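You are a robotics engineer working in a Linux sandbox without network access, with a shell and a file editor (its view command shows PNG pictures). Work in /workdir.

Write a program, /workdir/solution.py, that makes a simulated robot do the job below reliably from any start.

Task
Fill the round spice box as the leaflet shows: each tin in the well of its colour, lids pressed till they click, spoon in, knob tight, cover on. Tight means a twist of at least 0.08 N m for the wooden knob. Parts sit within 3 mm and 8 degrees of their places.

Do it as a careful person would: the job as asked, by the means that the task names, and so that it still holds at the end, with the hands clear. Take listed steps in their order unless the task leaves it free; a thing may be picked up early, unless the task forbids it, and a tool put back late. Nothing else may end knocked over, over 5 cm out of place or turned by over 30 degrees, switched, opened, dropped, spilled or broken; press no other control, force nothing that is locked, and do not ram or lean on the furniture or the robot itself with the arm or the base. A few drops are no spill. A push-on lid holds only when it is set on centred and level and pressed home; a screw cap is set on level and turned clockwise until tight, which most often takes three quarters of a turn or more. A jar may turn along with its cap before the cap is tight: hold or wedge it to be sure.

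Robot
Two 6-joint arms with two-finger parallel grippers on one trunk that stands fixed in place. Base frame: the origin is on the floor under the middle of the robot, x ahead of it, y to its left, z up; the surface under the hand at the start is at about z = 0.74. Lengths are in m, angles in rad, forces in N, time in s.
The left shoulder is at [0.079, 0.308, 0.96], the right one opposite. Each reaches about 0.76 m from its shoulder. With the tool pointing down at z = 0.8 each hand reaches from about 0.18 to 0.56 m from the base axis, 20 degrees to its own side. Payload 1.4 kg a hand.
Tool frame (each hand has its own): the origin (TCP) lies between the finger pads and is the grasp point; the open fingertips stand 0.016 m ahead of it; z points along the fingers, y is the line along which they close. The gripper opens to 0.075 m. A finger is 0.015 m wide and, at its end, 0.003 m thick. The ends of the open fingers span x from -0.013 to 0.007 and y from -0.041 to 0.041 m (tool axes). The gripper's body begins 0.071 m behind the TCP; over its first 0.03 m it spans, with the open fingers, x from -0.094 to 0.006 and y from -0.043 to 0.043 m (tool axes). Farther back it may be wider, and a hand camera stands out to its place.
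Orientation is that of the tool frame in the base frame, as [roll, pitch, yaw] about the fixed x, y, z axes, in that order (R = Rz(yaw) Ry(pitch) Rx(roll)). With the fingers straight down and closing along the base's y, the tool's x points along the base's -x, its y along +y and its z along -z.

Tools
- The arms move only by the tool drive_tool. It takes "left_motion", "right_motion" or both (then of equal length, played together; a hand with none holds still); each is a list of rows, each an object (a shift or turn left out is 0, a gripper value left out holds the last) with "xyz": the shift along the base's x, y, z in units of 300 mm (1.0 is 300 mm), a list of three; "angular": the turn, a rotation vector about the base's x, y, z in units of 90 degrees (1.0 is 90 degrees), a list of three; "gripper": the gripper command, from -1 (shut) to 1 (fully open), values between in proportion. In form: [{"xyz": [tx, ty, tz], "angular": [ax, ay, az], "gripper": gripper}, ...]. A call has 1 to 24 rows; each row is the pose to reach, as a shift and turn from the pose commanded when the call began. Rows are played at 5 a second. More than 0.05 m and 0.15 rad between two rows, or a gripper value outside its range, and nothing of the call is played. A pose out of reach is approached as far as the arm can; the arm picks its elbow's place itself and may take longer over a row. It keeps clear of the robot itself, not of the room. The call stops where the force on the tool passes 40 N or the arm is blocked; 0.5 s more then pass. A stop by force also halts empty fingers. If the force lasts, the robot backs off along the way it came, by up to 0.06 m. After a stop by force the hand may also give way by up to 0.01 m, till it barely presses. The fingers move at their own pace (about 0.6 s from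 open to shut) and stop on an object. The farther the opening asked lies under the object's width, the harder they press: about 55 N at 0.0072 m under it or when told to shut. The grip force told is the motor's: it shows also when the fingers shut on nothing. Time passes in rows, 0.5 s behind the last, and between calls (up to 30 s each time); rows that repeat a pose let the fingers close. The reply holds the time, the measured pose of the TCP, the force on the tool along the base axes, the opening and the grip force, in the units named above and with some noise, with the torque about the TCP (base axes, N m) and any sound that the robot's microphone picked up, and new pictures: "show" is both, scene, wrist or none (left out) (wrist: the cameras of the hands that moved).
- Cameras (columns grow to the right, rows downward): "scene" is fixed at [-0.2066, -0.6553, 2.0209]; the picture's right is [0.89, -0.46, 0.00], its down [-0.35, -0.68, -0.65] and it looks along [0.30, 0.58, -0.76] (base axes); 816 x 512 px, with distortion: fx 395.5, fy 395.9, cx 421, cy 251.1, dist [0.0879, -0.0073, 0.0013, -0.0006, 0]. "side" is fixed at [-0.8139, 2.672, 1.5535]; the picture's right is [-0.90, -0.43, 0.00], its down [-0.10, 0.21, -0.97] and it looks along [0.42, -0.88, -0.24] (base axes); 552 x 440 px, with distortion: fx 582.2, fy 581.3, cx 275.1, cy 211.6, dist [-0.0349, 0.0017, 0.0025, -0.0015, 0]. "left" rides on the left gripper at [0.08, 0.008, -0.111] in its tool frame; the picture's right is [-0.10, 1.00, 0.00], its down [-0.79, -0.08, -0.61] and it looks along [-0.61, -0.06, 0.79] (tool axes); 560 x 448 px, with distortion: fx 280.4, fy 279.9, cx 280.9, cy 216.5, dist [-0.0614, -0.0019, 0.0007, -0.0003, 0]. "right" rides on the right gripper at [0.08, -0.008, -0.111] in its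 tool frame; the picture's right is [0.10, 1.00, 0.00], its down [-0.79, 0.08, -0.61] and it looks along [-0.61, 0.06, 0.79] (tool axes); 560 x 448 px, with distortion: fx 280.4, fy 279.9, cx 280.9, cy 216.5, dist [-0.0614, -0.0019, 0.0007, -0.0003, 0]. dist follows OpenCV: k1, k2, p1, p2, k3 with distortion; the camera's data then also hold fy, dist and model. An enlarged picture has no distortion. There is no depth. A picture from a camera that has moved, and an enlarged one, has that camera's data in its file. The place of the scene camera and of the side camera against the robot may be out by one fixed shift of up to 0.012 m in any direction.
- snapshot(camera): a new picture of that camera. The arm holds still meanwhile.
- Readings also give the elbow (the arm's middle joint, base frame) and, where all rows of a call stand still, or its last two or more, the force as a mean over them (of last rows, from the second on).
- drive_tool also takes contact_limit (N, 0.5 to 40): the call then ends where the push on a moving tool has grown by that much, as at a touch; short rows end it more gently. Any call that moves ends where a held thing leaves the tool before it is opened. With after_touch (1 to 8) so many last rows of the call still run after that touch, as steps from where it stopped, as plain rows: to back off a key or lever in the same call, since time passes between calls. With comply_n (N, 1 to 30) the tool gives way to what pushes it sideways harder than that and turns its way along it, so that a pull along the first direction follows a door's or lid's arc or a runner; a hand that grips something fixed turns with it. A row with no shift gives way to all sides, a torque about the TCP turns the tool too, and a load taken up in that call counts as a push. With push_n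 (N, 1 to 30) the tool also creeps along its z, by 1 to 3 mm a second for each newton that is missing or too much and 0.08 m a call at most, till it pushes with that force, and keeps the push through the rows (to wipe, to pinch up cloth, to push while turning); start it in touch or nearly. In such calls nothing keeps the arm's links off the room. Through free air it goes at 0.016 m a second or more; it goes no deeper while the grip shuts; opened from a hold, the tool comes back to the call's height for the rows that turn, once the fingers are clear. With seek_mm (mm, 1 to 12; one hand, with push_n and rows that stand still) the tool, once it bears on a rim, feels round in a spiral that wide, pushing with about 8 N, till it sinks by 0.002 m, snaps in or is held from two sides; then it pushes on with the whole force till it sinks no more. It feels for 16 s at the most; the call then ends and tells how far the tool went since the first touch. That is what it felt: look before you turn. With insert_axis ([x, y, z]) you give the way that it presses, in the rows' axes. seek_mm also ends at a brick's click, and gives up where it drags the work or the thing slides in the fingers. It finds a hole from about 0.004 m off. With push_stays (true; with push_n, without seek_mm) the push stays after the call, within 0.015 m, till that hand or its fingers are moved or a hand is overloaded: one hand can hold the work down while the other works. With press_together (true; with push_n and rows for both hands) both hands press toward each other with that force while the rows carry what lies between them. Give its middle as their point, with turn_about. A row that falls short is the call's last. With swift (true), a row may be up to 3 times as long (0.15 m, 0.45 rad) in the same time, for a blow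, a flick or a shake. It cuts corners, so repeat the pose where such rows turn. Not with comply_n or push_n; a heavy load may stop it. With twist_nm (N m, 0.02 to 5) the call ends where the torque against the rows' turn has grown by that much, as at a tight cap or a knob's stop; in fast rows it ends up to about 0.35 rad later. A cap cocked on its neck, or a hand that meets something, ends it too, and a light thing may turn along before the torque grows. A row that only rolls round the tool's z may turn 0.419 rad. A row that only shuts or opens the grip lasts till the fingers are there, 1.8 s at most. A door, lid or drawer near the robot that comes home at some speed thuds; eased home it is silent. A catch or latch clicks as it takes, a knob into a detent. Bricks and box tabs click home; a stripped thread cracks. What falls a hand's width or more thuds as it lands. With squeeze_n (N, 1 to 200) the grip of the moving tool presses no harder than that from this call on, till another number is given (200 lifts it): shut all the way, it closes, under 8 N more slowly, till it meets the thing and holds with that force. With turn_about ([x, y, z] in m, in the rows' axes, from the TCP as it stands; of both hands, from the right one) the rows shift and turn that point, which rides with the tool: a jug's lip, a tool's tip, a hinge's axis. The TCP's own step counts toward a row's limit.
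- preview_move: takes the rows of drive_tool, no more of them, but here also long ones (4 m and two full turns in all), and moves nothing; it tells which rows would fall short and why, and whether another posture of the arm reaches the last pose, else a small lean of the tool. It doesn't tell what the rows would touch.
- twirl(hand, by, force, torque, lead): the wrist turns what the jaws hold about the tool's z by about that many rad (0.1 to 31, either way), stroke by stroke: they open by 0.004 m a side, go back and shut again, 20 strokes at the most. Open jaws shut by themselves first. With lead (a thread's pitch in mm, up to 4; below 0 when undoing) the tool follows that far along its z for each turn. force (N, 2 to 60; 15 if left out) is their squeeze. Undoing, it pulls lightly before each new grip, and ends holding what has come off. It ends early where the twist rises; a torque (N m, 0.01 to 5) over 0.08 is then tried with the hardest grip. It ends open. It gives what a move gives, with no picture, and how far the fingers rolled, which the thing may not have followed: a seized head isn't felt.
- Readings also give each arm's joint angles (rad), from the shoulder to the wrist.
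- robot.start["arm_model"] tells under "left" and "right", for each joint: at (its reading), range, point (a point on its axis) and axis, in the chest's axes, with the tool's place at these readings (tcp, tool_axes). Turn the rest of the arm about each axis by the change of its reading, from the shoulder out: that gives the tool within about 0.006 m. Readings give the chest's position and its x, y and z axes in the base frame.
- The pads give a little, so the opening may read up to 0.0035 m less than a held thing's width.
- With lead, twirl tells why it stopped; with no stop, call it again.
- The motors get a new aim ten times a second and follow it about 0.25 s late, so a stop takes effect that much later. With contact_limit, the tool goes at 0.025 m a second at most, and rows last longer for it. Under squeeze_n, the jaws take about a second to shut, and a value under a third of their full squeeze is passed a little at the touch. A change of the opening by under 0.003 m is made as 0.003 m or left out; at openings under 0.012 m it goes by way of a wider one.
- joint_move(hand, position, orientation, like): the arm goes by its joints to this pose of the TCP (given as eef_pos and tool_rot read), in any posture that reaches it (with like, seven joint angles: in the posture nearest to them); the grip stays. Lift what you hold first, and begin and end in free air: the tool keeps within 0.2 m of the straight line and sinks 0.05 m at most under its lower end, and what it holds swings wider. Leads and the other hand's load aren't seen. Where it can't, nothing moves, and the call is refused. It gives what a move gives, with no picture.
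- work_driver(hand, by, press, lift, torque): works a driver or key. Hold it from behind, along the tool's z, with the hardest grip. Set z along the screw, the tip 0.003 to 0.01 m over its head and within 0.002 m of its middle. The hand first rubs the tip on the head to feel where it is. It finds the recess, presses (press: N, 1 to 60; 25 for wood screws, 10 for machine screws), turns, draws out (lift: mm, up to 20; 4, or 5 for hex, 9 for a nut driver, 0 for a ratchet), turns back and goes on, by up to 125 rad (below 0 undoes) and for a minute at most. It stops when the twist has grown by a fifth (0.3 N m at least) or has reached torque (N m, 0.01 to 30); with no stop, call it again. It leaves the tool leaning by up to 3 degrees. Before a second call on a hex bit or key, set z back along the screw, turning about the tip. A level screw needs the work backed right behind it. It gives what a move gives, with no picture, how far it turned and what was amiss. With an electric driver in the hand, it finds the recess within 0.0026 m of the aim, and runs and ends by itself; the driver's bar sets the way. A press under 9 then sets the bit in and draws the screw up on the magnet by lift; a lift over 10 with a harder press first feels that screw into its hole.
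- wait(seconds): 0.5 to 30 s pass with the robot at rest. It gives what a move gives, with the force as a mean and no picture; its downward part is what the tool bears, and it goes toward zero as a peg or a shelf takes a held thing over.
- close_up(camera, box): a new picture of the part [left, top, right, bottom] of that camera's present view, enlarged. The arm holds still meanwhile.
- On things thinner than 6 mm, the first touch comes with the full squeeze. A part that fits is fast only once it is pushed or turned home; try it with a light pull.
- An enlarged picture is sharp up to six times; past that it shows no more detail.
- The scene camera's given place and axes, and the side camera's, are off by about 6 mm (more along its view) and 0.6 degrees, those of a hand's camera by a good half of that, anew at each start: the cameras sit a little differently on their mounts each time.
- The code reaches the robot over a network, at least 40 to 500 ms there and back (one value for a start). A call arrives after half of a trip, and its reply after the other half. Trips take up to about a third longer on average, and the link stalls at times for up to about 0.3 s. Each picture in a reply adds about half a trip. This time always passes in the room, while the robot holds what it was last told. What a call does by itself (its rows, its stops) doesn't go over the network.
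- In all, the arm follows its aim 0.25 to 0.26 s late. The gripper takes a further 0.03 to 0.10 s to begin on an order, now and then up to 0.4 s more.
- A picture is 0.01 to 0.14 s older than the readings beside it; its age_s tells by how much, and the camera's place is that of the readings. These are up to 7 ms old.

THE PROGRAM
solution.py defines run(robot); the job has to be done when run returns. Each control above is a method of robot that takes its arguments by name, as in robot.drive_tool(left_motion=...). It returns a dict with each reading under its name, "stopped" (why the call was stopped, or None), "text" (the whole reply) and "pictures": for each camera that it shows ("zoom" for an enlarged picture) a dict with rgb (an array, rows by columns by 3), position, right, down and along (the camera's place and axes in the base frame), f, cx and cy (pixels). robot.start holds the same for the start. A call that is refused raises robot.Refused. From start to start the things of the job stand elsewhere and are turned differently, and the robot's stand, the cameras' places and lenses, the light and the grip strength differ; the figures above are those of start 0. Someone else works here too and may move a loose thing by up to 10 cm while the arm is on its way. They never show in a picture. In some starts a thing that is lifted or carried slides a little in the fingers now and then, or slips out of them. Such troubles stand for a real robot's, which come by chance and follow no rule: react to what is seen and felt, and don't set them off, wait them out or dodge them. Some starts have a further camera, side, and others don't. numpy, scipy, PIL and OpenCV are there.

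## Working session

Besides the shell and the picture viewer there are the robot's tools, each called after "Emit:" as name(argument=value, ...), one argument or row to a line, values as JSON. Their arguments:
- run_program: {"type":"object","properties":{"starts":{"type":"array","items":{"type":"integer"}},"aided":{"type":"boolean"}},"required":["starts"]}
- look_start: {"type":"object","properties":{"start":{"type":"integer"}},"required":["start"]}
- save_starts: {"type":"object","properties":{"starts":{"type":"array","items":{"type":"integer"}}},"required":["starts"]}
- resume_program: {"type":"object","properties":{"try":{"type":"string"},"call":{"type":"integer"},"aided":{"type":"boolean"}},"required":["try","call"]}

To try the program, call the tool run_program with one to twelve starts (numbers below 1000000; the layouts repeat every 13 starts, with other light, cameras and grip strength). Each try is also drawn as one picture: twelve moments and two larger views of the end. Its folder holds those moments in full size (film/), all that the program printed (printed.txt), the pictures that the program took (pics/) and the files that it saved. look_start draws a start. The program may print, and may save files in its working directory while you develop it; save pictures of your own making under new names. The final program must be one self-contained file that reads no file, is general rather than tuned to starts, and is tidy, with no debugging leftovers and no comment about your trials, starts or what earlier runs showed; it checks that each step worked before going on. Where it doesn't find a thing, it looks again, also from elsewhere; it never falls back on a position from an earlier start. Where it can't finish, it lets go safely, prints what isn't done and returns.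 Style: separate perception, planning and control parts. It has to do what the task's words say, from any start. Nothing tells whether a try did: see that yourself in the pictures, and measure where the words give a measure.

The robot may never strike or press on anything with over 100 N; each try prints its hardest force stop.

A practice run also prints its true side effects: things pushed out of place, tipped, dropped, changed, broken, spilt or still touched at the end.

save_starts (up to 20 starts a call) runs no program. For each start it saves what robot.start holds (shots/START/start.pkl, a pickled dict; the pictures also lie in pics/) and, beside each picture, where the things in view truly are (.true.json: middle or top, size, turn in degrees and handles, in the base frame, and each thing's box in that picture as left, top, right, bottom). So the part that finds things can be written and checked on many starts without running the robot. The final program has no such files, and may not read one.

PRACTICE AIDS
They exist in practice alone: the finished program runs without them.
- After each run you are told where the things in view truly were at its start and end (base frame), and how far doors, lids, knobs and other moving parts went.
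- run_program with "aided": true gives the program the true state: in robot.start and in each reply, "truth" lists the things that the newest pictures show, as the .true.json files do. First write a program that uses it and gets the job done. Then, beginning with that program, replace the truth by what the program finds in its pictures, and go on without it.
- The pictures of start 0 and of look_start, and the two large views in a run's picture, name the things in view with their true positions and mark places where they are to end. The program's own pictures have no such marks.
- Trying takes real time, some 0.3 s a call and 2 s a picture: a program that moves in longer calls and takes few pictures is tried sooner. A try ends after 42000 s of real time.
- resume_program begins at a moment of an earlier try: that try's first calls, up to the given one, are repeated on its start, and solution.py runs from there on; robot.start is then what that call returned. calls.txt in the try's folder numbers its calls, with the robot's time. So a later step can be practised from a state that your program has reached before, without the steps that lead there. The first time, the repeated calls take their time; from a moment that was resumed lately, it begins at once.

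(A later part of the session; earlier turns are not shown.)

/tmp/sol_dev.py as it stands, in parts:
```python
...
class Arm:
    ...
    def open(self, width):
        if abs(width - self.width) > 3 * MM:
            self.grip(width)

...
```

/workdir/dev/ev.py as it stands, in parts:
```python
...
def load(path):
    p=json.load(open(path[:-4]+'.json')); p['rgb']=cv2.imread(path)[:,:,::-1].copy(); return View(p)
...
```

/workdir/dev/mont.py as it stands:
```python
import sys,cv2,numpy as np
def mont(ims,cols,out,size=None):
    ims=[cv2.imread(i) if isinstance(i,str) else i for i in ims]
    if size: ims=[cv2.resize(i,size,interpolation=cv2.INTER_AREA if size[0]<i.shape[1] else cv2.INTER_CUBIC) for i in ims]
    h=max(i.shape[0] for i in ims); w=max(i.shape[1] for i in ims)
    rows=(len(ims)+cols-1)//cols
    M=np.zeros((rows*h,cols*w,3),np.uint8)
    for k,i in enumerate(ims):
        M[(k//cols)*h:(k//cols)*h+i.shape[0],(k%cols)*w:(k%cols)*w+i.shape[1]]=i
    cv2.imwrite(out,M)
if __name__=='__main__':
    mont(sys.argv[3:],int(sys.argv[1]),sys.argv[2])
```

```bash
cd /workdir && cat src/50_job.py dev/x_job.py dev/hook.py dev/build.py dev/log.py dev/vis.py
```

```text
class Job:
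    """The steps of the job."""

    def __init__(self, robot):
        self.crew = Crew(robot)
        self.scene = self.crew.scene
        self.wells = []

    # ---- taking and putting down

    def find(self, shape, name=None):
        """A loose part of that kind; it is searched for if none is known."""
        def known():
            return [part for part in self.scene.loose(shape) if name in (None, part.name)
                    and (shape is not TIN or len(self.scene.of(TIN)) == PARTS[TIN])]

        if not self.crew.search(known):
            raise Trouble(f"no {name or shape.name} is to be seen")
        return min(known(), key=lambda part: apart(part.pose.p, self.scene.box.pose.p))

    def fetch(self, thing, seat):
        """Takes a part with a grip that suits its seat.  Returns the arm that holds it."""
        for _ in range(3):
            hand, tilt, spot = plan_grip(self.scene, thing, seat)
            note("plan", thing, hand, tilt / DEG, spot)  #D
            arm = self.crew.arms[hand]
            self.pick(arm, thing, pinched(thing.shape, tilt))
            if spot is None:
                return arm
            self.set_down(arm, spot)
        raise Trouble(f"no grip on the {thing} suits its seat")

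    def tool_for(self, arm, thing, pose, in_hand, play, near=None):
        hold, obstacles = HOLDS[thing.shape], self.scene.obstacles(thing)
        obstacles.floor = min(obstacles.floor, pose.p[2])
        tool = best_tool(arm.hand, pose, in_hand, hold.yaws, obstacles, hold.width + play, near)[1]
        if tool is None:
            raise Trouble(f"no room for the {arm.hand} hand with the {thing}")
        return tool

    def pick(self, arm, thing, in_hand):
        hold = HOLDS[thing.shape]
        arm.open(hold.width + REACHING)
        grasp = self.tool_for(arm, thing, thing.pose, in_hand, REACHING)
        for _ in range(3):
            planned = grasp
            self.crew.travel(arm, grasp.raised(max(64 * MM - hold.height, 28 * MM)))
            self.crew.inspect(arm, thing)
            grasp = self.tool_for(arm, thing, thing.pose, in_hand, REACHING, planned)
            if np.linalg.norm(turn_of(grasp.R @ planned.R.T)) < 20 * DEG:
                break
        above = grasp.raised(thing.shape.height - hold.height + 16 * MM)
        arm.follow(line(arm.pose, above) + line(above, grasp)[1:], 0.06)
        arm.settle(grasp, PINCH, (2 * MM, 2 * MM, 2.5 * DEG, 10 * DEG))
        arm.grip(0, hold.squeeze)
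        note("gripped", arm.hand, arm.width, arm.pose, thing)  #D
        if abs(arm.width - hold.width + 1.5 * MM) > 3.5 * MM:
            arm.grip(hold.width + REACHING)
            arm.move(above, 0.06)
            raise Trouble(f"the fingers did not close on the {thing}")
        if thing.pose.lean < 2 * DEG and thing.shape in (TIN, LID):
            self.scene.vacated.append(thing.pose.p)
        arm.load, arm.in_hand = thing, arm.pose.inverse() @ thing.pose
        arm.in_hand.p[1] -= arm.in_hand.place(hold.height * UP)[1]
        self.scene.things.remove(thing)
        arm.move(arm.pose.raised(25 * MM), 0.06)

    def release(self, arm, play):
        thing = arm.load
        arm.relax()
        thing.pose, arm.load = arm.pose @ arm.in_hand, None
        self.scene.things.append(thing)
        arm.grip(HOLDS[thing.shape].width + play)
        arm.move(arm.pose.raised(25 * MM), 0.06)

    def set_down(self, arm, spot):
        thing = arm.load
        tool = self.tool_for(arm, thing, spot, arm.in_hand, REACHING)
        self.crew.travel(arm, tool.raised(18 * MM))
        arm.move(tool.raised(-11 * MM), 0.03, free=False)
        self.release(arm, REACHING)

    # ---- fitting

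    def sight(self, arm, base, seat, first):
        """Measures the held part and what takes it.  Returns the seat's pose."""
        thing, scene = arm.load, self.scene
        thing.pose = arm.pose @ arm.in_hand
        skin = thing.pose.place(thing.shape.skin)
        view = arm.look_at(np.vstack([skin, (base.pose @ seat).place(thing.shape.skin)]), 12 * MM)
        if first:
            loose = leeway(np.array([2, 0.7, 2]) * MM, np.array([0.7, 4, 1]) * DEG, arm.pose.R)
            held = fit_shape(view, thing.shape, thing.pose, loose, scene.things)
            held = fit_shape(view, thing.shape, held.pose, loose / 3, scene.things)
            note("held", view, thing, held)  #D
            if held.match < 0.5:
                raise Trouble(f"the {thing} is not seen in the hand")
            thing.pose, arm.in_hand = held.pose, arm.pose.inverse() @ held.pose
        others = [thing, *scene.without(base)]
        fit = fit_shape(view, base.shape, base.pose,
                        leeway(4 * MM, DEG) if first else leeway(1.2 * MM, 0.3 * DEG), others)
        note("base", view, base, fit, others)  #D
        if fit.match < 0.45:
            raise Trouble(f"the {base} is not seen under the hand")
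        scene.move(base, fit.pose)
        return fit.pose @ seat

    def line_up(self, arm, base, seat):
        """Brings the held part just over its seat, and into the seat's mouth."""
        thing, hold = arm.load, HOLDS[arm.load.shape]
        tool = self.tool_for(arm, thing, base.pose @ seat, arm.in_hand, RELEASING)
        self.crew.travel(arm, tool.raised(hold.depth + 22 * MM), 0.2)

        def tool_over(pose, height):
            held = arm.pose @ arm.in_hand
            return (Pose(pose.place(height * UP), turn(turn_between(held.axis, pose.axis)) @ held.R)
                    @ arm.in_hand.inverse())

        pose = self.sight(arm, base, seat, True)
        arm.move(tool_over(pose, hold.depth + 5 * MM), 0.04)
        for _ in range(8):
            pose = self.sight(arm, base, seat, False)
            foot = arm.pose.place(arm.in_hand.p)
            swing = jacobian(arm.hand, arm.joints, foot)[:3, 1]
            gap = np.clip(pose.local(foot)[2] - hold.depth, 1.5 * MM, 5 * MM)
            goal = tool_over(pose, hold.depth).moved(swing / swing[2] * (gap + 1.5 * MM) - 1.5 * MM * UP)
            if arm.correct(goal, arm.in_hand.p, (0.6 * MM, 2 * MM, 1.3 * DEG, 8 * DEG)):
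                break
        arm.dip(gap + min(hold.depth - MM, 6 * MM))
        note("dipped", pose.local(arm.pose.place(arm.in_hand.p)) / MM)  #D
        return tool_over(pose, 0), pose

    def put_tin(self, name):
        box, seat = self.scene.box, WELL_SEATS[self.wells.index(name)]
        tin = self.find(TIN, name)
        arm = self.fetch(tin, box.pose @ seat)
        tool, pose = self.line_up(arm, box, seat)
        arm.move(tool.raised(-2 * MM), 0.04, free=False)
        note("lowered", pose.local(arm.pose.place(arm.in_hand.p)) / MM)  #D
        self.release(arm, RELEASING)
        tin.pose, tin.seat = pose, box
        return tin

    def put_lid(self, tin):
        lid = self.find(LID)
        arm = self.fetch(lid, tin.pose @ LID_SEAT)
        tool, pose = self.line_up(arm, tin, LID_SEAT)
        arm.heard = ""
        for force in (8, 16, 24, 32):
            arm.press(force, arm.in_hand.p)
            note("pressed", force, pose.local(arm.pose.place(arm.in_hand.p)) / MM, "click" in arm.heard, arm.readings[f"{arm.hand}_contact_force"])  #D
            if "click" in arm.heard:
                break
        self.release(arm, RELEASING)
        lid.pose, lid.seat = pose, tin
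def experiment(robot):
    job=Job(robot); job.wells=job.crew.calibrate(); job.crew.survey()
    print({s.name:len(job.scene.of(s)) for s in PARTS}, CALLS[0])
    tins=[job.put_tin(job.wells[k]) for k in (0,1,2)]
    for t in tins: job.put_lid(t)
    for a in job.crew.arms.values(): job.crew.park(a)

import pickle as _pickle, traceback as _traceback, time as _time
NOTES=[]; CALLS=[0]
def _plain(x):
    if isinstance(x,View): return dict(view=x.call,pose=(x.pose.p,x.pose.R),tool=None if x.tool is None else (x.tool.p,x.tool.R),width=x.width)
    if isinstance(x,Pose): return dict(p=x.p,R=x.R)
    if isinstance(x,Fit): return dict(p=x.pose.p,R=x.pose.R,match=x.match,count=x.count,error=x.error)
    if isinstance(x,Thing): return dict(shape=x.shape.name,p=x.pose.p,R=x.pose.R,name=x.name,colour=x.colour,seated=x.seat is not None)
    if isinstance(x,Shape): return x.name
    if isinstance(x,np.ndarray): return x.copy()
    if isinstance(x,(list,tuple)): return [_plain(y) for y in x]
    if isinstance(x,dict): return {_plain(k):_plain(y) for k,y in x.items()}
    if x is None or isinstance(x,(str,int,float,np.generic)): return x
    return str(x)
def note(tag,*a): NOTES.append((CALLS[0],tag,*_plain(a)))
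_init=View.__init__
def _vinit(self,picture,*a,**k): _init(self,picture,*a,**k); self.call=picture.get('call')
View.__init__=_vinit
class _Rec:
    def __init__(s,robot):
        s._r=robot; s.start=robot.start; s.Refused=robot.Refused
        for k,p in s.start.get('pictures',{}).items(): p['call']=(0,k)
    def __getattr__(s,name):
        f=getattr(s._r,name)
        def call(**k):
            r=f(**k); CALLS[0]+=1
            for c,p in r.get('pictures',{}).items(): p['call']=(CALLS[0],c)
            NOTES.append((CALLS[0],'call',name,k,{a:b for a,b in r.items() if a!='pictures'})); return r
        return call
_run=globals().get('experiment') or run
def run(robot):
    t=_time.time(); np.set_printoptions(precision=2,suppress=True,linewidth=200)
    try: _run(_Rec(robot))
    except Exception: print(_traceback.format_exc()[-1500:])
    finally:
        _pickle.dump(NOTES,open('notes.pkl','wb')); print('calls',CALLS[0],'real s %.0f cpu %.0f'%(_time.time()-t,_time.process_time()))
import sys,glob
def source(dev=True):
    out=''
    for f in sorted(glob.glob('/workdir/src/*.py')): out+=open(f).read().rstrip('\n')+'\n\n'
    if not dev: out=''.join(l for l in out.splitlines(True) if not l.rstrip().endswith('#D'))
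    return out.rstrip('\n')+'\n'
if __name__=='__main__':
    if sys.argv[1:]==['final']: s=source(False)
    else: s=source()+''.join('\n'+open(f).read() for f in sys.argv[1:])+open('/workdir/dev/hook.py').read()
    compile(s,'solution.py','exec'); open('/workdir/solution.py','w').write(s); print(len(s.splitlines()),'lines')
import sys; sys.path.insert(0,'/workdir/dev')
from vis import *
np.set_printoptions(precision=1,suppress=True,linewidth=220)
def f2(a): return np.array2string(np.array(a),precision=2,suppress_small=True,max_line_width=200)
def show(run,lo=0,hi=99999,tags=None):
    for n in notes(run):
        if not lo<=n[0]<=hi or (tags and n[1] not in tags): continue
        c,t,*a=n
        if t=='call':
            if tags: print(c,a[0],'t',a[2].get('time_s'),[l for l in a[2]['text'].split('\n') if not l.startswith(('left','right','chest','time'))])
        elif t in('look','calibrate'): pass
        elif t=='follow':
            if tags: print(c,t,a[0][0],f2(a[1]),a[2].astype(int),a[4])
        elif t=='discover':
            if tags or a[4] is None: print(c,t,a[1],'%.2f'%a[2],a[3]['p']/MM,a[4] and a[4]['shape'])
        elif t=='scene':
            if tags: print(c,[(x['name'] or x['shape'],*(x['p']/MM).round().astype(int).tolist()) for x in a[0]])
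        elif t=='plan': print(c,t,a[0]['name'] or a[0]['shape'],a[0]['p']/MM,a[1],'%.0f'%a[2],a[3] and a[3]['p']/MM)
        elif t in('inspect','held','base'):
            d=a[2]['p']-a[1]['p']; print(c,t,a[1]['name'] or a[1]['shape'],'m %.2f n %d'%(a[2]['match'],a[2]['count']),'d',d/MM,'lean',turn_between(UP,a[2]['R'][:,2])[:2]/DEG,'err',f2(a[2]['error']/MM))
        elif t=='gripped': print(c,t,a[0],'w %.1f'%(a[1]/MM),'pinch at',(P(a[2]).place(PINCH)-a[3]['p'])/MM,'q',(inverse(a[0],P(a[2]))/DEG).round())
        elif t=='jog': print(c,t,f2(a[1]),'->',f2(a[2]))
        else: print(c,t,*a)
if __name__=='__main__':
    a=sys.argv; show(a[1],int(a[2]) if a[2:] else 0,int(a[3]) if a[3:] else 99999,a[4].split(',') if a[4:] else None)
from lib import *
def tool_pose(r,h): return Pose(r[h+'_eef_pos'],Rotation.from_euler('xyz',r[h+'_tool_rot']).as_matrix())
def cam_pose(p): return Pose(p['position'],Rotation.from_matrix(np.array([p['right'],p['down'],p['along']]).T).as_matrix())
def bgr(v,g=0.7,k=1): 
    im=(255*(v.rgb[:,:,::-1]/255.)**g).astype('uint8')
    return im if k==1 else cv2.resize(im,None,fx=k,fy=k,interpolation=cv2.INTER_CUBIC)
def dots(im,v,pts,al,k=1,flip=False):
    if len(pts)==0: return im
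    n=edge_normals(v,pts,al); o,c=nearest_edges(v,pts,n,1.5)
    for u,oo,cc in zip(v.pixels(pts),o,c):
        cv2.circle(im,tuple(int(round(16*((a+.5)*k-.5))) for a in u),14,(0,255,0) if abs(oo)<1 and cc>0.4 else (255,0,255),-1,cv2.LINE_AA,4)
    return im
def label(im,t,y=14): 
    cv2.putText(im,t,(4,y),0,0.45,(0,0,0),3,cv2.LINE_AA); cv2.putText(im,t,(4,y),0,0.45,(255,255,255),1,cv2.LINE_AA); return im
def notes(run): return pickle.load(open(f'/workdir/runs/{run}/notes.pkl','rb'))
def P(d): return Pose(d['p'],d['R'])
def view(run,d):
    n,c=d['view']; f=picfile(run,n,c); p=json.load(open(f+'.json')); p['rgb']=cv2.imread(f+'.png')[:,:,::-1].copy()
    v=View(p,Pose(*d['pose']),d['tool'] and Pose(*d['tool']),d['width']); v.call=d['view']; return v
def truth(k): return json.load(open(f'/workdir/shots/{k%13}/pics/000_left.true.json'))['things']

@cache
def picmap(run):
    calls=[n[0] for n in notes(run) if n[1]=='call' and n[2] in('snapshot','close_up')]
    files=sorted((f[:-4] for f in glob.glob(f'/workdir/runs/{run}/pics/*.png') if not os.path.basename(f).startswith('000')),key=lambda f:int(os.path.basename(f).split('_')[0]))
    if len(files)!=len(calls): print('picture count differs',len(files),len(calls))
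    return dict(zip(calls[::-1],files[::-1]))
def picfile(run,n,c): return f'/workdir/runs/{run}/pics/000_{c}' if n==0 else picmap(run)[n]
```

```bash
cd /workdir && python dev/log.py 013_start0 | tail -n 110 | cut -c1-200; cat dev/play.py; cat dev/lib.py; ls runs; ls runs/013_start0
```

```text
44 discover tin 0.49 [510.3 233.3 743. ] None
47 discover lid 0.47 [673.4 345.8 743. ] None
50 discover tin 0.44 [517.5 214.6 743. ] None
69 discover spoon holder 0.45 [173.  170.9 743. ] None
85 plan turmeric [459.1 418.6 741.6] left 15 None
88 inspect turmeric m 0.84 n 192 d [-4.   2.6 -0.9] lean [1.3 0.8] err [0.13 0.07 0.18]
89 correct left [-0.1  1.2  0.4 -0.1 -0.1  0.4]
90 gripped left w 49.3 pinch at [-0.6 -1.7 31.4] q [16. 39. 99. 28. -2. -3.]
93 held turmeric m 0.83 n 246 d [-0.5  0.4  0.7] lean [-0.2  0.5] err [0.06 0.06 0.08]
93 base box m 0.88 n 877 d [1.9 1.9 0.5] lean [-0.1 -0.1] err [0.03 0.04 0.06]
95 base box m 0.87 n 773 d [-2.7 -2.8 -0.1] lean [-0.2  0.1] err [0.04 0.04 0.06]
95 correct left [-0.  -3.4  0.  -0.1  0.1 -0. ]
96 jog [ 0.    0.    0.   -0.44  0.   -3.14] -> [-0.06 -0.07  0.14 -1.32  0.04 -3.82]
97 base box m 0.88 n 821 d [ 0.6 -0.   0.6] lean [-0.2 -0. ] err [0.04 0.04 0.06]
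97 correct left [-2.2  2.8 -0.   1.4  0.4 -0. ]
98 jog [0.   0.   0.   0.7  0.   1.29] -> [-0.02 -0.04  0.1   0.87  0.07  1.7 ]
99 base box m 0.88 n 787 d [-0.2 -0.5 -0.1] lean [-0.3  0. ] err [0.04 0.04 0.06]
99 correct left [ 0.5 -1.5  0.   0.4 -0.1  0. ]
100 jog [ 0.    0.    0.   -0.26  0.   -1.23] -> [-0.1   0.    0.09 -0.86 -0.03 -1.53]
101 base box m 0.88 n 806 d [0.4 0.2 0.3] lean [-0.3 -0. ] err [0.04 0.04 0.06]
101 correct left [-1.5  1.9 -0.   1.2  0.3 -0. ]
102 jog [0.   0.   0.   0.49 0.   1.01] -> [-0.04  0.15 -0.27  0.55 -0.08  1.12]
103 base box m 0.87 n 796 d [-0.2 -0.3 -0.1] lean [-0.3  0.1] err [0.04 0.04 0.06]
103 correct left [-0.9  0.1 -0.   0.7  0.2 -0. ]
104 jog [ 0.    0.    0.    0.16  0.   -0.81] -> [ 0.03  0.03 -0.04  0.1   0.04 -0.85]
105 base box m 0.87 n 792 d [ 0.2  0.4 -0. ] lean [-0.2  0. ] err [0.04 0.04 0.06]
105 correct left [-0.2  0.6 -0.   0.9 -0.  -0. ]
106 jog [0.   0.   0.   0.11 0.   0.81] -> [-0.03 -0.02  0.05 -0.05  0.08  0.85]
107 base box m 0.86 n 792 d [-0.2 -0.3  0. ] lean [-0.3  0.1] err [0.04 0.04 0.06]
107 correct left [-0.7  0.  -0.   0.7  0.1 -0. ]
108 jog [ 0.    0.    0.    0.11  0.   -0.74] -> [-0.02 -0.05  0.06  0.23 -0.03 -0.68]
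109 base box m 0.86 n 786 d [0.2 0.2 0.1] lean [-0.2  0. ] err [0.04 0.04 0.06]
109 correct left [ 0.7 -0.4 -0.   0.7 -0.2  0. ]
110 jog [ 0.    0.    0.   -0.15  0.    0.54] -> [ 0.01 -0.    0.05 -0.29 -0.02  0.5 ]
111 dipped [-0.8  0.6 19.8]
112 lowered [-0.   0.3  0.2]
115 plan mint [263.5 -64.9 739.4] left 15 None
118 inspect mint m 0.83 n 188 d [ 1.8 -5.2  2.8] lean [-0.5  0.4] err [0.08 0.13 0.17]
119 correct left [ 0.3  2.1 -3.   0.6  0.3  0.1]
120 jog [ 0.    0.44  0.    0.   -0.74  0.  ] -> [-0.07  0.14 -0.03  0.07 -1.09 -0.01]
120 correct left [-1.4  0.6 -2.1  0.1  0.9 -0.1]
121 jog [ 0.    0.31  0.    0.    0.   -0.93] -> [-0.03  0.51  0.13 -0.09  0.02 -0.75]
121 correct left [ 0.1 -0.9  2.  -0.3  0.4 -0.8]
122 jog [ 0.   -0.27  0.    0.    0.   -0.37] -> [ 0.03 -0.13 -0.18  0.15 -0.03 -0.3 ]
122 correct left [-0.2  0.   0.4 -0.1  0.4 -1.1]
123 gripped left w 48.6 pinch at [ 0.5  0.3 33.6] q [-61.  39.  97.  29.  -0.  -2.]
126 held mint m 0.89 n 208 d [0.  0.2 0.9] lean [-1.6 -3. ] err [0.12 0.05 0.1 ]
126 base box m 0.89 n 619 d [-1.9  0.3 -1.3] lean [0. 0.] err [0.06 0.04 0.14]
128 base box m 0.85 n 592 d [ 1.6  2.6 -0. ] lean [0.2 0.1] err [0.06 0.03 0.11]
128 correct left [ 0.7  1.3 -2.6  0.5  0.3  0. ]
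129 jog [ 0.    0.3   0.   -0.29  0.    2.01] -> [ 0.11  0.03 -0.21 -0.09 -0.02  2.61]
130 base box m 0.87 n 560 d [ 0.5 -0.9  0.5] lean [0.2 0. ] err [0.06 0.03 0.11]
130 correct left [-0.6 -0.5 -2.8 -0.   0.5  0. ]
131 jog [ 0.    0.23  0.    0.    0.   -1.29] -> [-0.01 -0.07 -0.26  0.12 -0.12 -1.47]
132 base box m 0.86 n 577 d [-0.2  0.8  0. ] lean [ 0.2 -0. ] err [0.06 0.03 0.11]
132 correct left [-1.2  1.4 -4.5  0.4  0.6  0. ]
133 jog [0.   0.51 0.   0.   0.   0.98] -> [ 0.08 -0.07  0.54 -0.3   0.11  1.1 ]
134 base box m 0.88 n 550 d [-0.  -0.5  0.1] lean [ 0.2 -0. ] err [0.06 0.03 0.12]
134 correct left [-0.6 -0.1 -2.7  0.1  0.5  0. ]
135 jog [ 0.    0.24  0.    0.    0.   -0.85] -> [ 0.    0.29 -0.36  0.17 -0.02 -0.78]
136 base box m 0.84 n 571 d [-0.   0.7 -0.1] lean [0.3 0. ] err [0.06 0.03 0.11]
136 correct left [-0.4  0.7 -1.9  0.2  0.5  0. ]
137 jog [0.   0.21 0.   0.   0.   0.71] -> [ 0.1  -0.    0.12 -0.12 -0.03  0.48]
138 base box m 0.89 n 552 d [ 0.1 -0.8  0.3] lean [ 0.1 -0. ] err [0.06 0.03 0.11]
138 correct left [-0.6  0.2 -1.1  0.1  0.4  0. ]
139 jog [0.   0.16 0.   0.   0.   0.  ] -> [-0.08  0.68 -0.18  0.07 -0.04 -0.07]
140 base box m 0.87 n 549 d [ 0.2 -0.2  0.1] lean [ 0.1 -0. ] err [0.06 0.03 0.11]
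140 correct left [-0.  -0.2  0.7 -0.2 -0.1 -0. ]
141 dipped [-0.6  0.6 17.5]
142 lowered [ 0.4 -1.3  1.4]
145 plan cumin [631.4 583.2 735.7] left 40 [455.1 421.1 740.6]
import sys; sys.path.insert(0,'/workdir/dev')
from vis import *
N=notes(sys.argv[1]); E=[n for n in N if n[1]=='calibrate'][-1][5]; last=None; reply=None; hand=None
for n in N:
    if n[1]=='call' and n[2]=='drive_tool': reply=n[4]; hand=[k for k in n[3] if k.endswith('motion')][0][:-7]
    if n[1]=='held': last=None
    if n[1]=='base' and n[3]['shape']=='box':
        q=inverse(hand,tool_pose(reply,hand)); qr=np.array(reply[hand+'_joint angles'])[[0,1,3,4,5,6]]; tool=Pose(*n[2]['tool']); seen=tool.inverse()@P(n[4])
        if last is None: box=P(n[4]); q0=q; link0=inverse(hand,tool); print()
        link=inverse(hand,box@seen.inverse())
        if last is not None: print(n[0],'motor',(q-last[0])/DEG,'link-motor',(link-link0-q+q0)/DEG,'model',(inverse(hand,tool)-link0-q+q0)[[0,4,5]]/DEG)
        last=q,link
import glob,sys,pickle,json,os
sys.path.insert(0,'/workdir/dev')
def source(dev=True):
    out=''
    for f in sorted(glob.glob('/workdir/src/*.py')): out+=open(f).read().rstrip('\n')+'\n\n'
    if not dev: out=''.join(l for l in out.splitlines(True) if not l.rstrip().endswith('#D'))
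    return out.rstrip('\n')+'\n'
def note(*a): pass
open('/tmp/sol_dev.py','w').write(source())
exec(compile(source(),'/tmp/sol_dev.py','exec'))
from mont import mont
np.set_printoptions(precision=2,suppress=True,linewidth=200)
002_start0
003_start0
004_start0
005_start0
006_start0
007_start0
008_start0
008_start2
009_start0
009_start10
009_start8
010_start0
011_start12
011_start2
011_start5
011_start8
012_start12
012_start2
012_start8
013_start0
calls.txt
film
film.png
notes.pkl
pics
printed.txt
solution.py
```

View /workdir/start0/pics/000_scene.png

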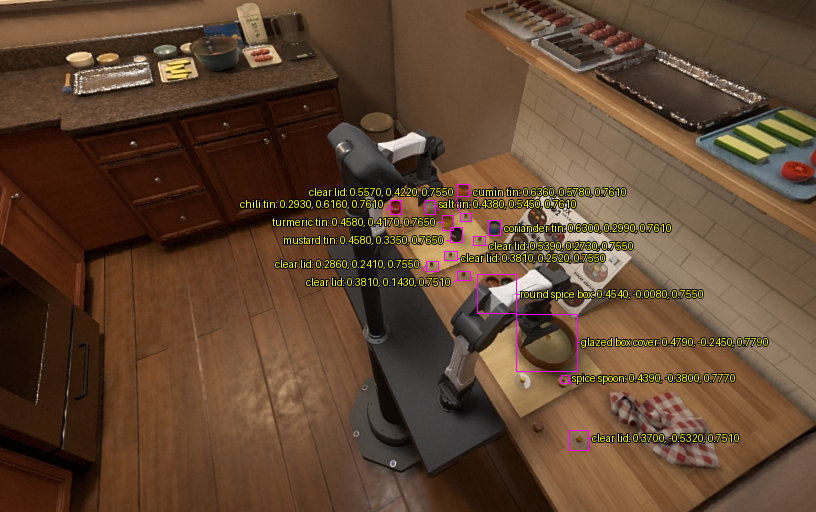

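```bash
cd /workdir && ls runs/002_start0/pics/*.png runs/003_start0/pics/*.png | head -80; ls v; cat runs/013_start0/printed.txt; cat dev/mont.py; python - <<'E'
import json
for t in json.load(open('/workdir/shots/0/pics/000_scene.true.json'))['things']: print(t)
E
```

```text
runs/002_start0/pics/000_left.png
runs/002_start0/pics/000_right.png
runs/002_start0/pics/000_scene.png
runs/002_start0/pics/000_side.png
runs/002_start0/pics/002_right.png
runs/002_start0/pics/004_right.png
runs/002_start0/pics/005_zoom.png
runs/002_start0/pics/006_zoom.png
runs/002_start0/pics/009_right.png
runs/002_start0/pics/010_zoom.png
runs/002_start0/pics/012_right.png
runs/002_start0/pics/014_right.png
runs/002_start0/pics/015_zoom.png
runs/002_start0/pics/018_right.png
runs/002_start0/pics/021_left.png
runs/002_start0/pics/022_zoom.png
runs/003_start0/pics/000_left.png
runs/003_start0/pics/000_right.png
runs/003_start0/pics/000_scene.png
runs/003_start0/pics/000_side.png
runs/003_start0/pics/003_zoom.png
runs/003_start0/pics/004_zoom.png
runs/003_start0/pics/005_zoom.png
runs/003_start0/pics/006_zoom.png
runs/003_start0/pics/007_zoom.png
runs/003_start0/pics/008_zoom.png
runs/003_start0/pics/012_right.png
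runs/003_start0/pics/013_zoom.png
runs/003_start0/pics/015_right.png
runs/003_start0/pics/017_zoom.png
runs/003_start0/pics/020_right.png
runs/003_start0/pics/022_zoom.png
runs/003_start0/pics/025_right.png
runs/003_start0/pics/026_zoom.png
runs/003_start0/pics/029_right.png
runs/003_start0/pics/030_zoom.png
runs/003_start0/pics/033_right.png
runs/003_start0/pics/034_zoom.png
runs/003_start0/pics/037_right.png
runs/003_start0/pics/038_zoom.png
runs/003_start0/pics/043_left.png
runs/003_start0/pics/044_zoom.png
runs/003_start0/pics/046_left.png
runs/003_start0/pics/047_zoom.png
runs/003_start0/pics/048_zoom.png
a.png
b.png
c.png
sc0.png
sc1.png
sc2.png
{'cover': 1, 'tin': 7, 'spoon holder': 1, 'knob': 1, 'lid': 7} 85
Traceback (most recent call last):
  File "solution.py", line 1636, in run
    try: _run(_Rec(robot))
         ~~~~^^^^^^^^^^^^^
  File "solution.py", line 1601, in experiment
    tins=[job.put_tin(job.wells[k]) for k in (0,1,2)]
          ~~~~~~~~~~~^^^^^^^^^^^^^^
  File "solution.py", line 1577, in put_tin
    arm = self.fetch(tin, box.pose @ seat)
  File "solution.py", line 1468, in fetch
    self.pick(arm, thing, pinched(thing.shape, tilt))
    ~~~~~~~~~^^^^^^^^^^^^^^^^^^^^^^^^^^^^^^^^^^^^^^^^
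  File "solution.py", line 1488, in pick
    self.crew.travel(arm, grasp.raised(max(64 * MM - hold.height, 28 * MM)))
    ~~~~~~~~~~~~~~~~^^^^^^^^^^^^^^^^^^^^^^^^^^^^^^^^^^^^^^^^^^^^^^^^^^^^^^^^
  File "solution.py", line 1324, in travel
    self.go(arm, goal, speed)
    ~~~~~~~^^^^^^^^^^^^^^^^^^
  File "solution.py", line 1328, in go
    arm.follow(route(arm.hand, arm.pose, goal, self.scene.obstacles(arm.load), arm.width, load),
               ~~~~~^^^^^^^^^^^^^^^^^^^^^^^^^^^^^^^^^^^^^^^^^^^^^^^^^^^^^^^^^^^^^^^^^^^^^^^^^^^
  File "solution.py", line 917, in route
    raise Trouble(f"no clear way for the {hand} arm")
<run_path>.Trouble: no clear way for the left arm

calls 146 real s 308 cpu 52
import sys,cv2,numpy as np
def mont(ims,cols,out,size=None):
    ims=[cv2.imread(i) if isinstance(i,str) else i for i in ims]
    if size: ims=[cv2.resize(i,size,interpolation=cv2.INTER_AREA if size[0]<i.shape[1] else cv2.INTER_CUBIC) for i in ims]
    h=max(i.shape[0] for i in ims); w=max(i.shape[1] for i in ims)
    rows=(len(ims)+cols-1)//cols
    M=np.zeros((rows*h,cols*w,3),np.uint8)
    for k,i in enumerate(ims):
        M[(k//cols)*h:(k//cols)*h+i.shape[0],(k%cols)*w:(k%cols)*w+i.shape[1]]=i
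    cv2.imwrite(out,M)
if __name__=='__main__':
    mont(sys.argv[3:],int(sys.argv[1]),sys.argv[2])
{'name': 'round spice box', 'centre': [0.454, -0.008, 0.755], 'size': [0.19, 0.19, 0.03], 'yaw': -90.0, 'tilt': 0, 'foot_top_z': [0.74, 0.77], 'box': [477, 274, 516, 313]}
{'name': 'turmeric tin', 'centre': [0.458, 0.417, 0.765], 'size': [0.05, 0.05, 0.042], 'yaw': -90.0, 'tilt': 0, 'foot_top_z': [0.744, 0.786], 'box': [442, 215, 453, 230]}
{'name': 'chili tin', 'centre': [0.293, 0.616, 0.761], 'size': [0.05, 0.05, 0.042], 'yaw': -34.0, 'tilt': 0, 'foot_top_z': [0.74, 0.782], 'box': [390, 200, 401, 214]}
{'name': 'salt tin', 'centre': [0.438, 0.545, 0.761], 'size': [0.05, 0.05, 0.042], 'yaw': 90.0, 'tilt': 0, 'foot_top_z': [0.74, 0.782], 'box': [425, 200, 435, 214]}
{'name': 'mint tin', 'centre': [0.264, -0.064, 0.761], 'size': [0.05, 0.05, 0.042], 'yaw': -48.0, 'tilt': 0, 'foot_top_z': [0.74, 0.782]}
{'name': 'cumin tin', 'centre': [0.636, 0.578, 0.761], 'size': [0.05, 0.05, 0.042], 'yaw': 43.0, 'tilt': 0, 'foot_top_z': [0.74, 0.782], 'box': [457, 184, 469, 196]}
{'name': 'mustard tin', 'centre': [0.458, 0.335, 0.765], 'size': [0.05, 0.05, 0.042], 'yaw': -90.0, 'tilt': 0, 'foot_top_z': [0.744, 0.786], 'box': [450, 227, 462, 242]}
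{'name': 'coriander tin', 'centre': [0.63, 0.299, 0.761], 'size': [0.05, 0.05, 0.042], 'yaw': 61.0, 'tilt': 0, 'foot_top_z': [0.74, 0.782], 'box': [488, 220, 500, 235]}
{'name': 'spice spoon', 'centre': [0.439, -0.38, 0.777], 'size': [0.016, 0.009, 0.059], 'yaw': -90.0, 'tilt': 0, 'foot_top_z': [0.748, 0.807], 'box': [561, 375, 568, 383]}
{'name': 'glazed box cover', 'centre': [0.479, -0.245, 0.779], 'size': [0.19, 0.19, 0.062], 'yaw': -90.0, 'tilt': 0, 'foot_top_z': [0.748, 0.81], 'box': [516, 314, 577, 371]}
{'name': 'clear lid', 'centre': [0.557, 0.422, 0.755], 'size': [0.051, 0.051, 0.022], 'yaw': -6.0, 'tilt': 1, 'foot_top_z': [0.744, 0.767], 'box': [460, 213, 471, 221]}
{'name': 'clear lid', 'centre': [0.381, 0.143, 0.751], 'size': [0.051, 0.051, 0.022], 'yaw': 83.0, 'tilt': 0, 'foot_top_z': [0.74, 0.762], 'box': [457, 271, 470, 280]}
{'name': 'clear lid', 'centre': [0.381, 0.252, 0.755], 'size': [0.051, 0.051, 0.022], 'yaw': 54.0, 'tilt': 0, 'foot_top_z': [0.744, 0.766], 'box': [444, 251, 457, 260]}
{'name': 'clear lid', 'centre': [0.539, 0.273, 0.755], 'size': [0.051, 0.051, 0.022], 'yaw': 6.0, 'tilt': 0, 'foot_top_z': [0.744, 0.766], 'box': [473, 236, 485, 245]}
{'name': 'clear lid', 'centre': [0.286, 0.241, 0.755], 'size': [0.051, 0.051, 0.022], 'yaw': -2.0, 'tilt': 0, 'foot_top_z': [0.744, 0.766], 'box': [426, 261, 438, 271]}
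{'name': 'clear lid', 'centre': [0.37, -0.532, 0.751], 'size': [0.051, 0.051, 0.022], 'yaw': 69.0, 'tilt': 0, 'foot_top_z': [0.74, 0.762], 'box': [569, 430, 588, 450]}
```

```bash
cd /workdir && python dev/mont.py 3 v/a.png runs/002_start0/pics/005_zoom.png runs/002_start0/pics/006_zoom.png runs/002_start0/pics/004_right.png runs/002_start0/pics/010_zoom.png runs/002_start0/pics/015_zoom.png runs/002_start0/pics/022_zoom.png && python dev/mont.py 3 v/b.png runs/003_start0/pics/00[3-8]_zoom.png
```

```text
(no output)
```

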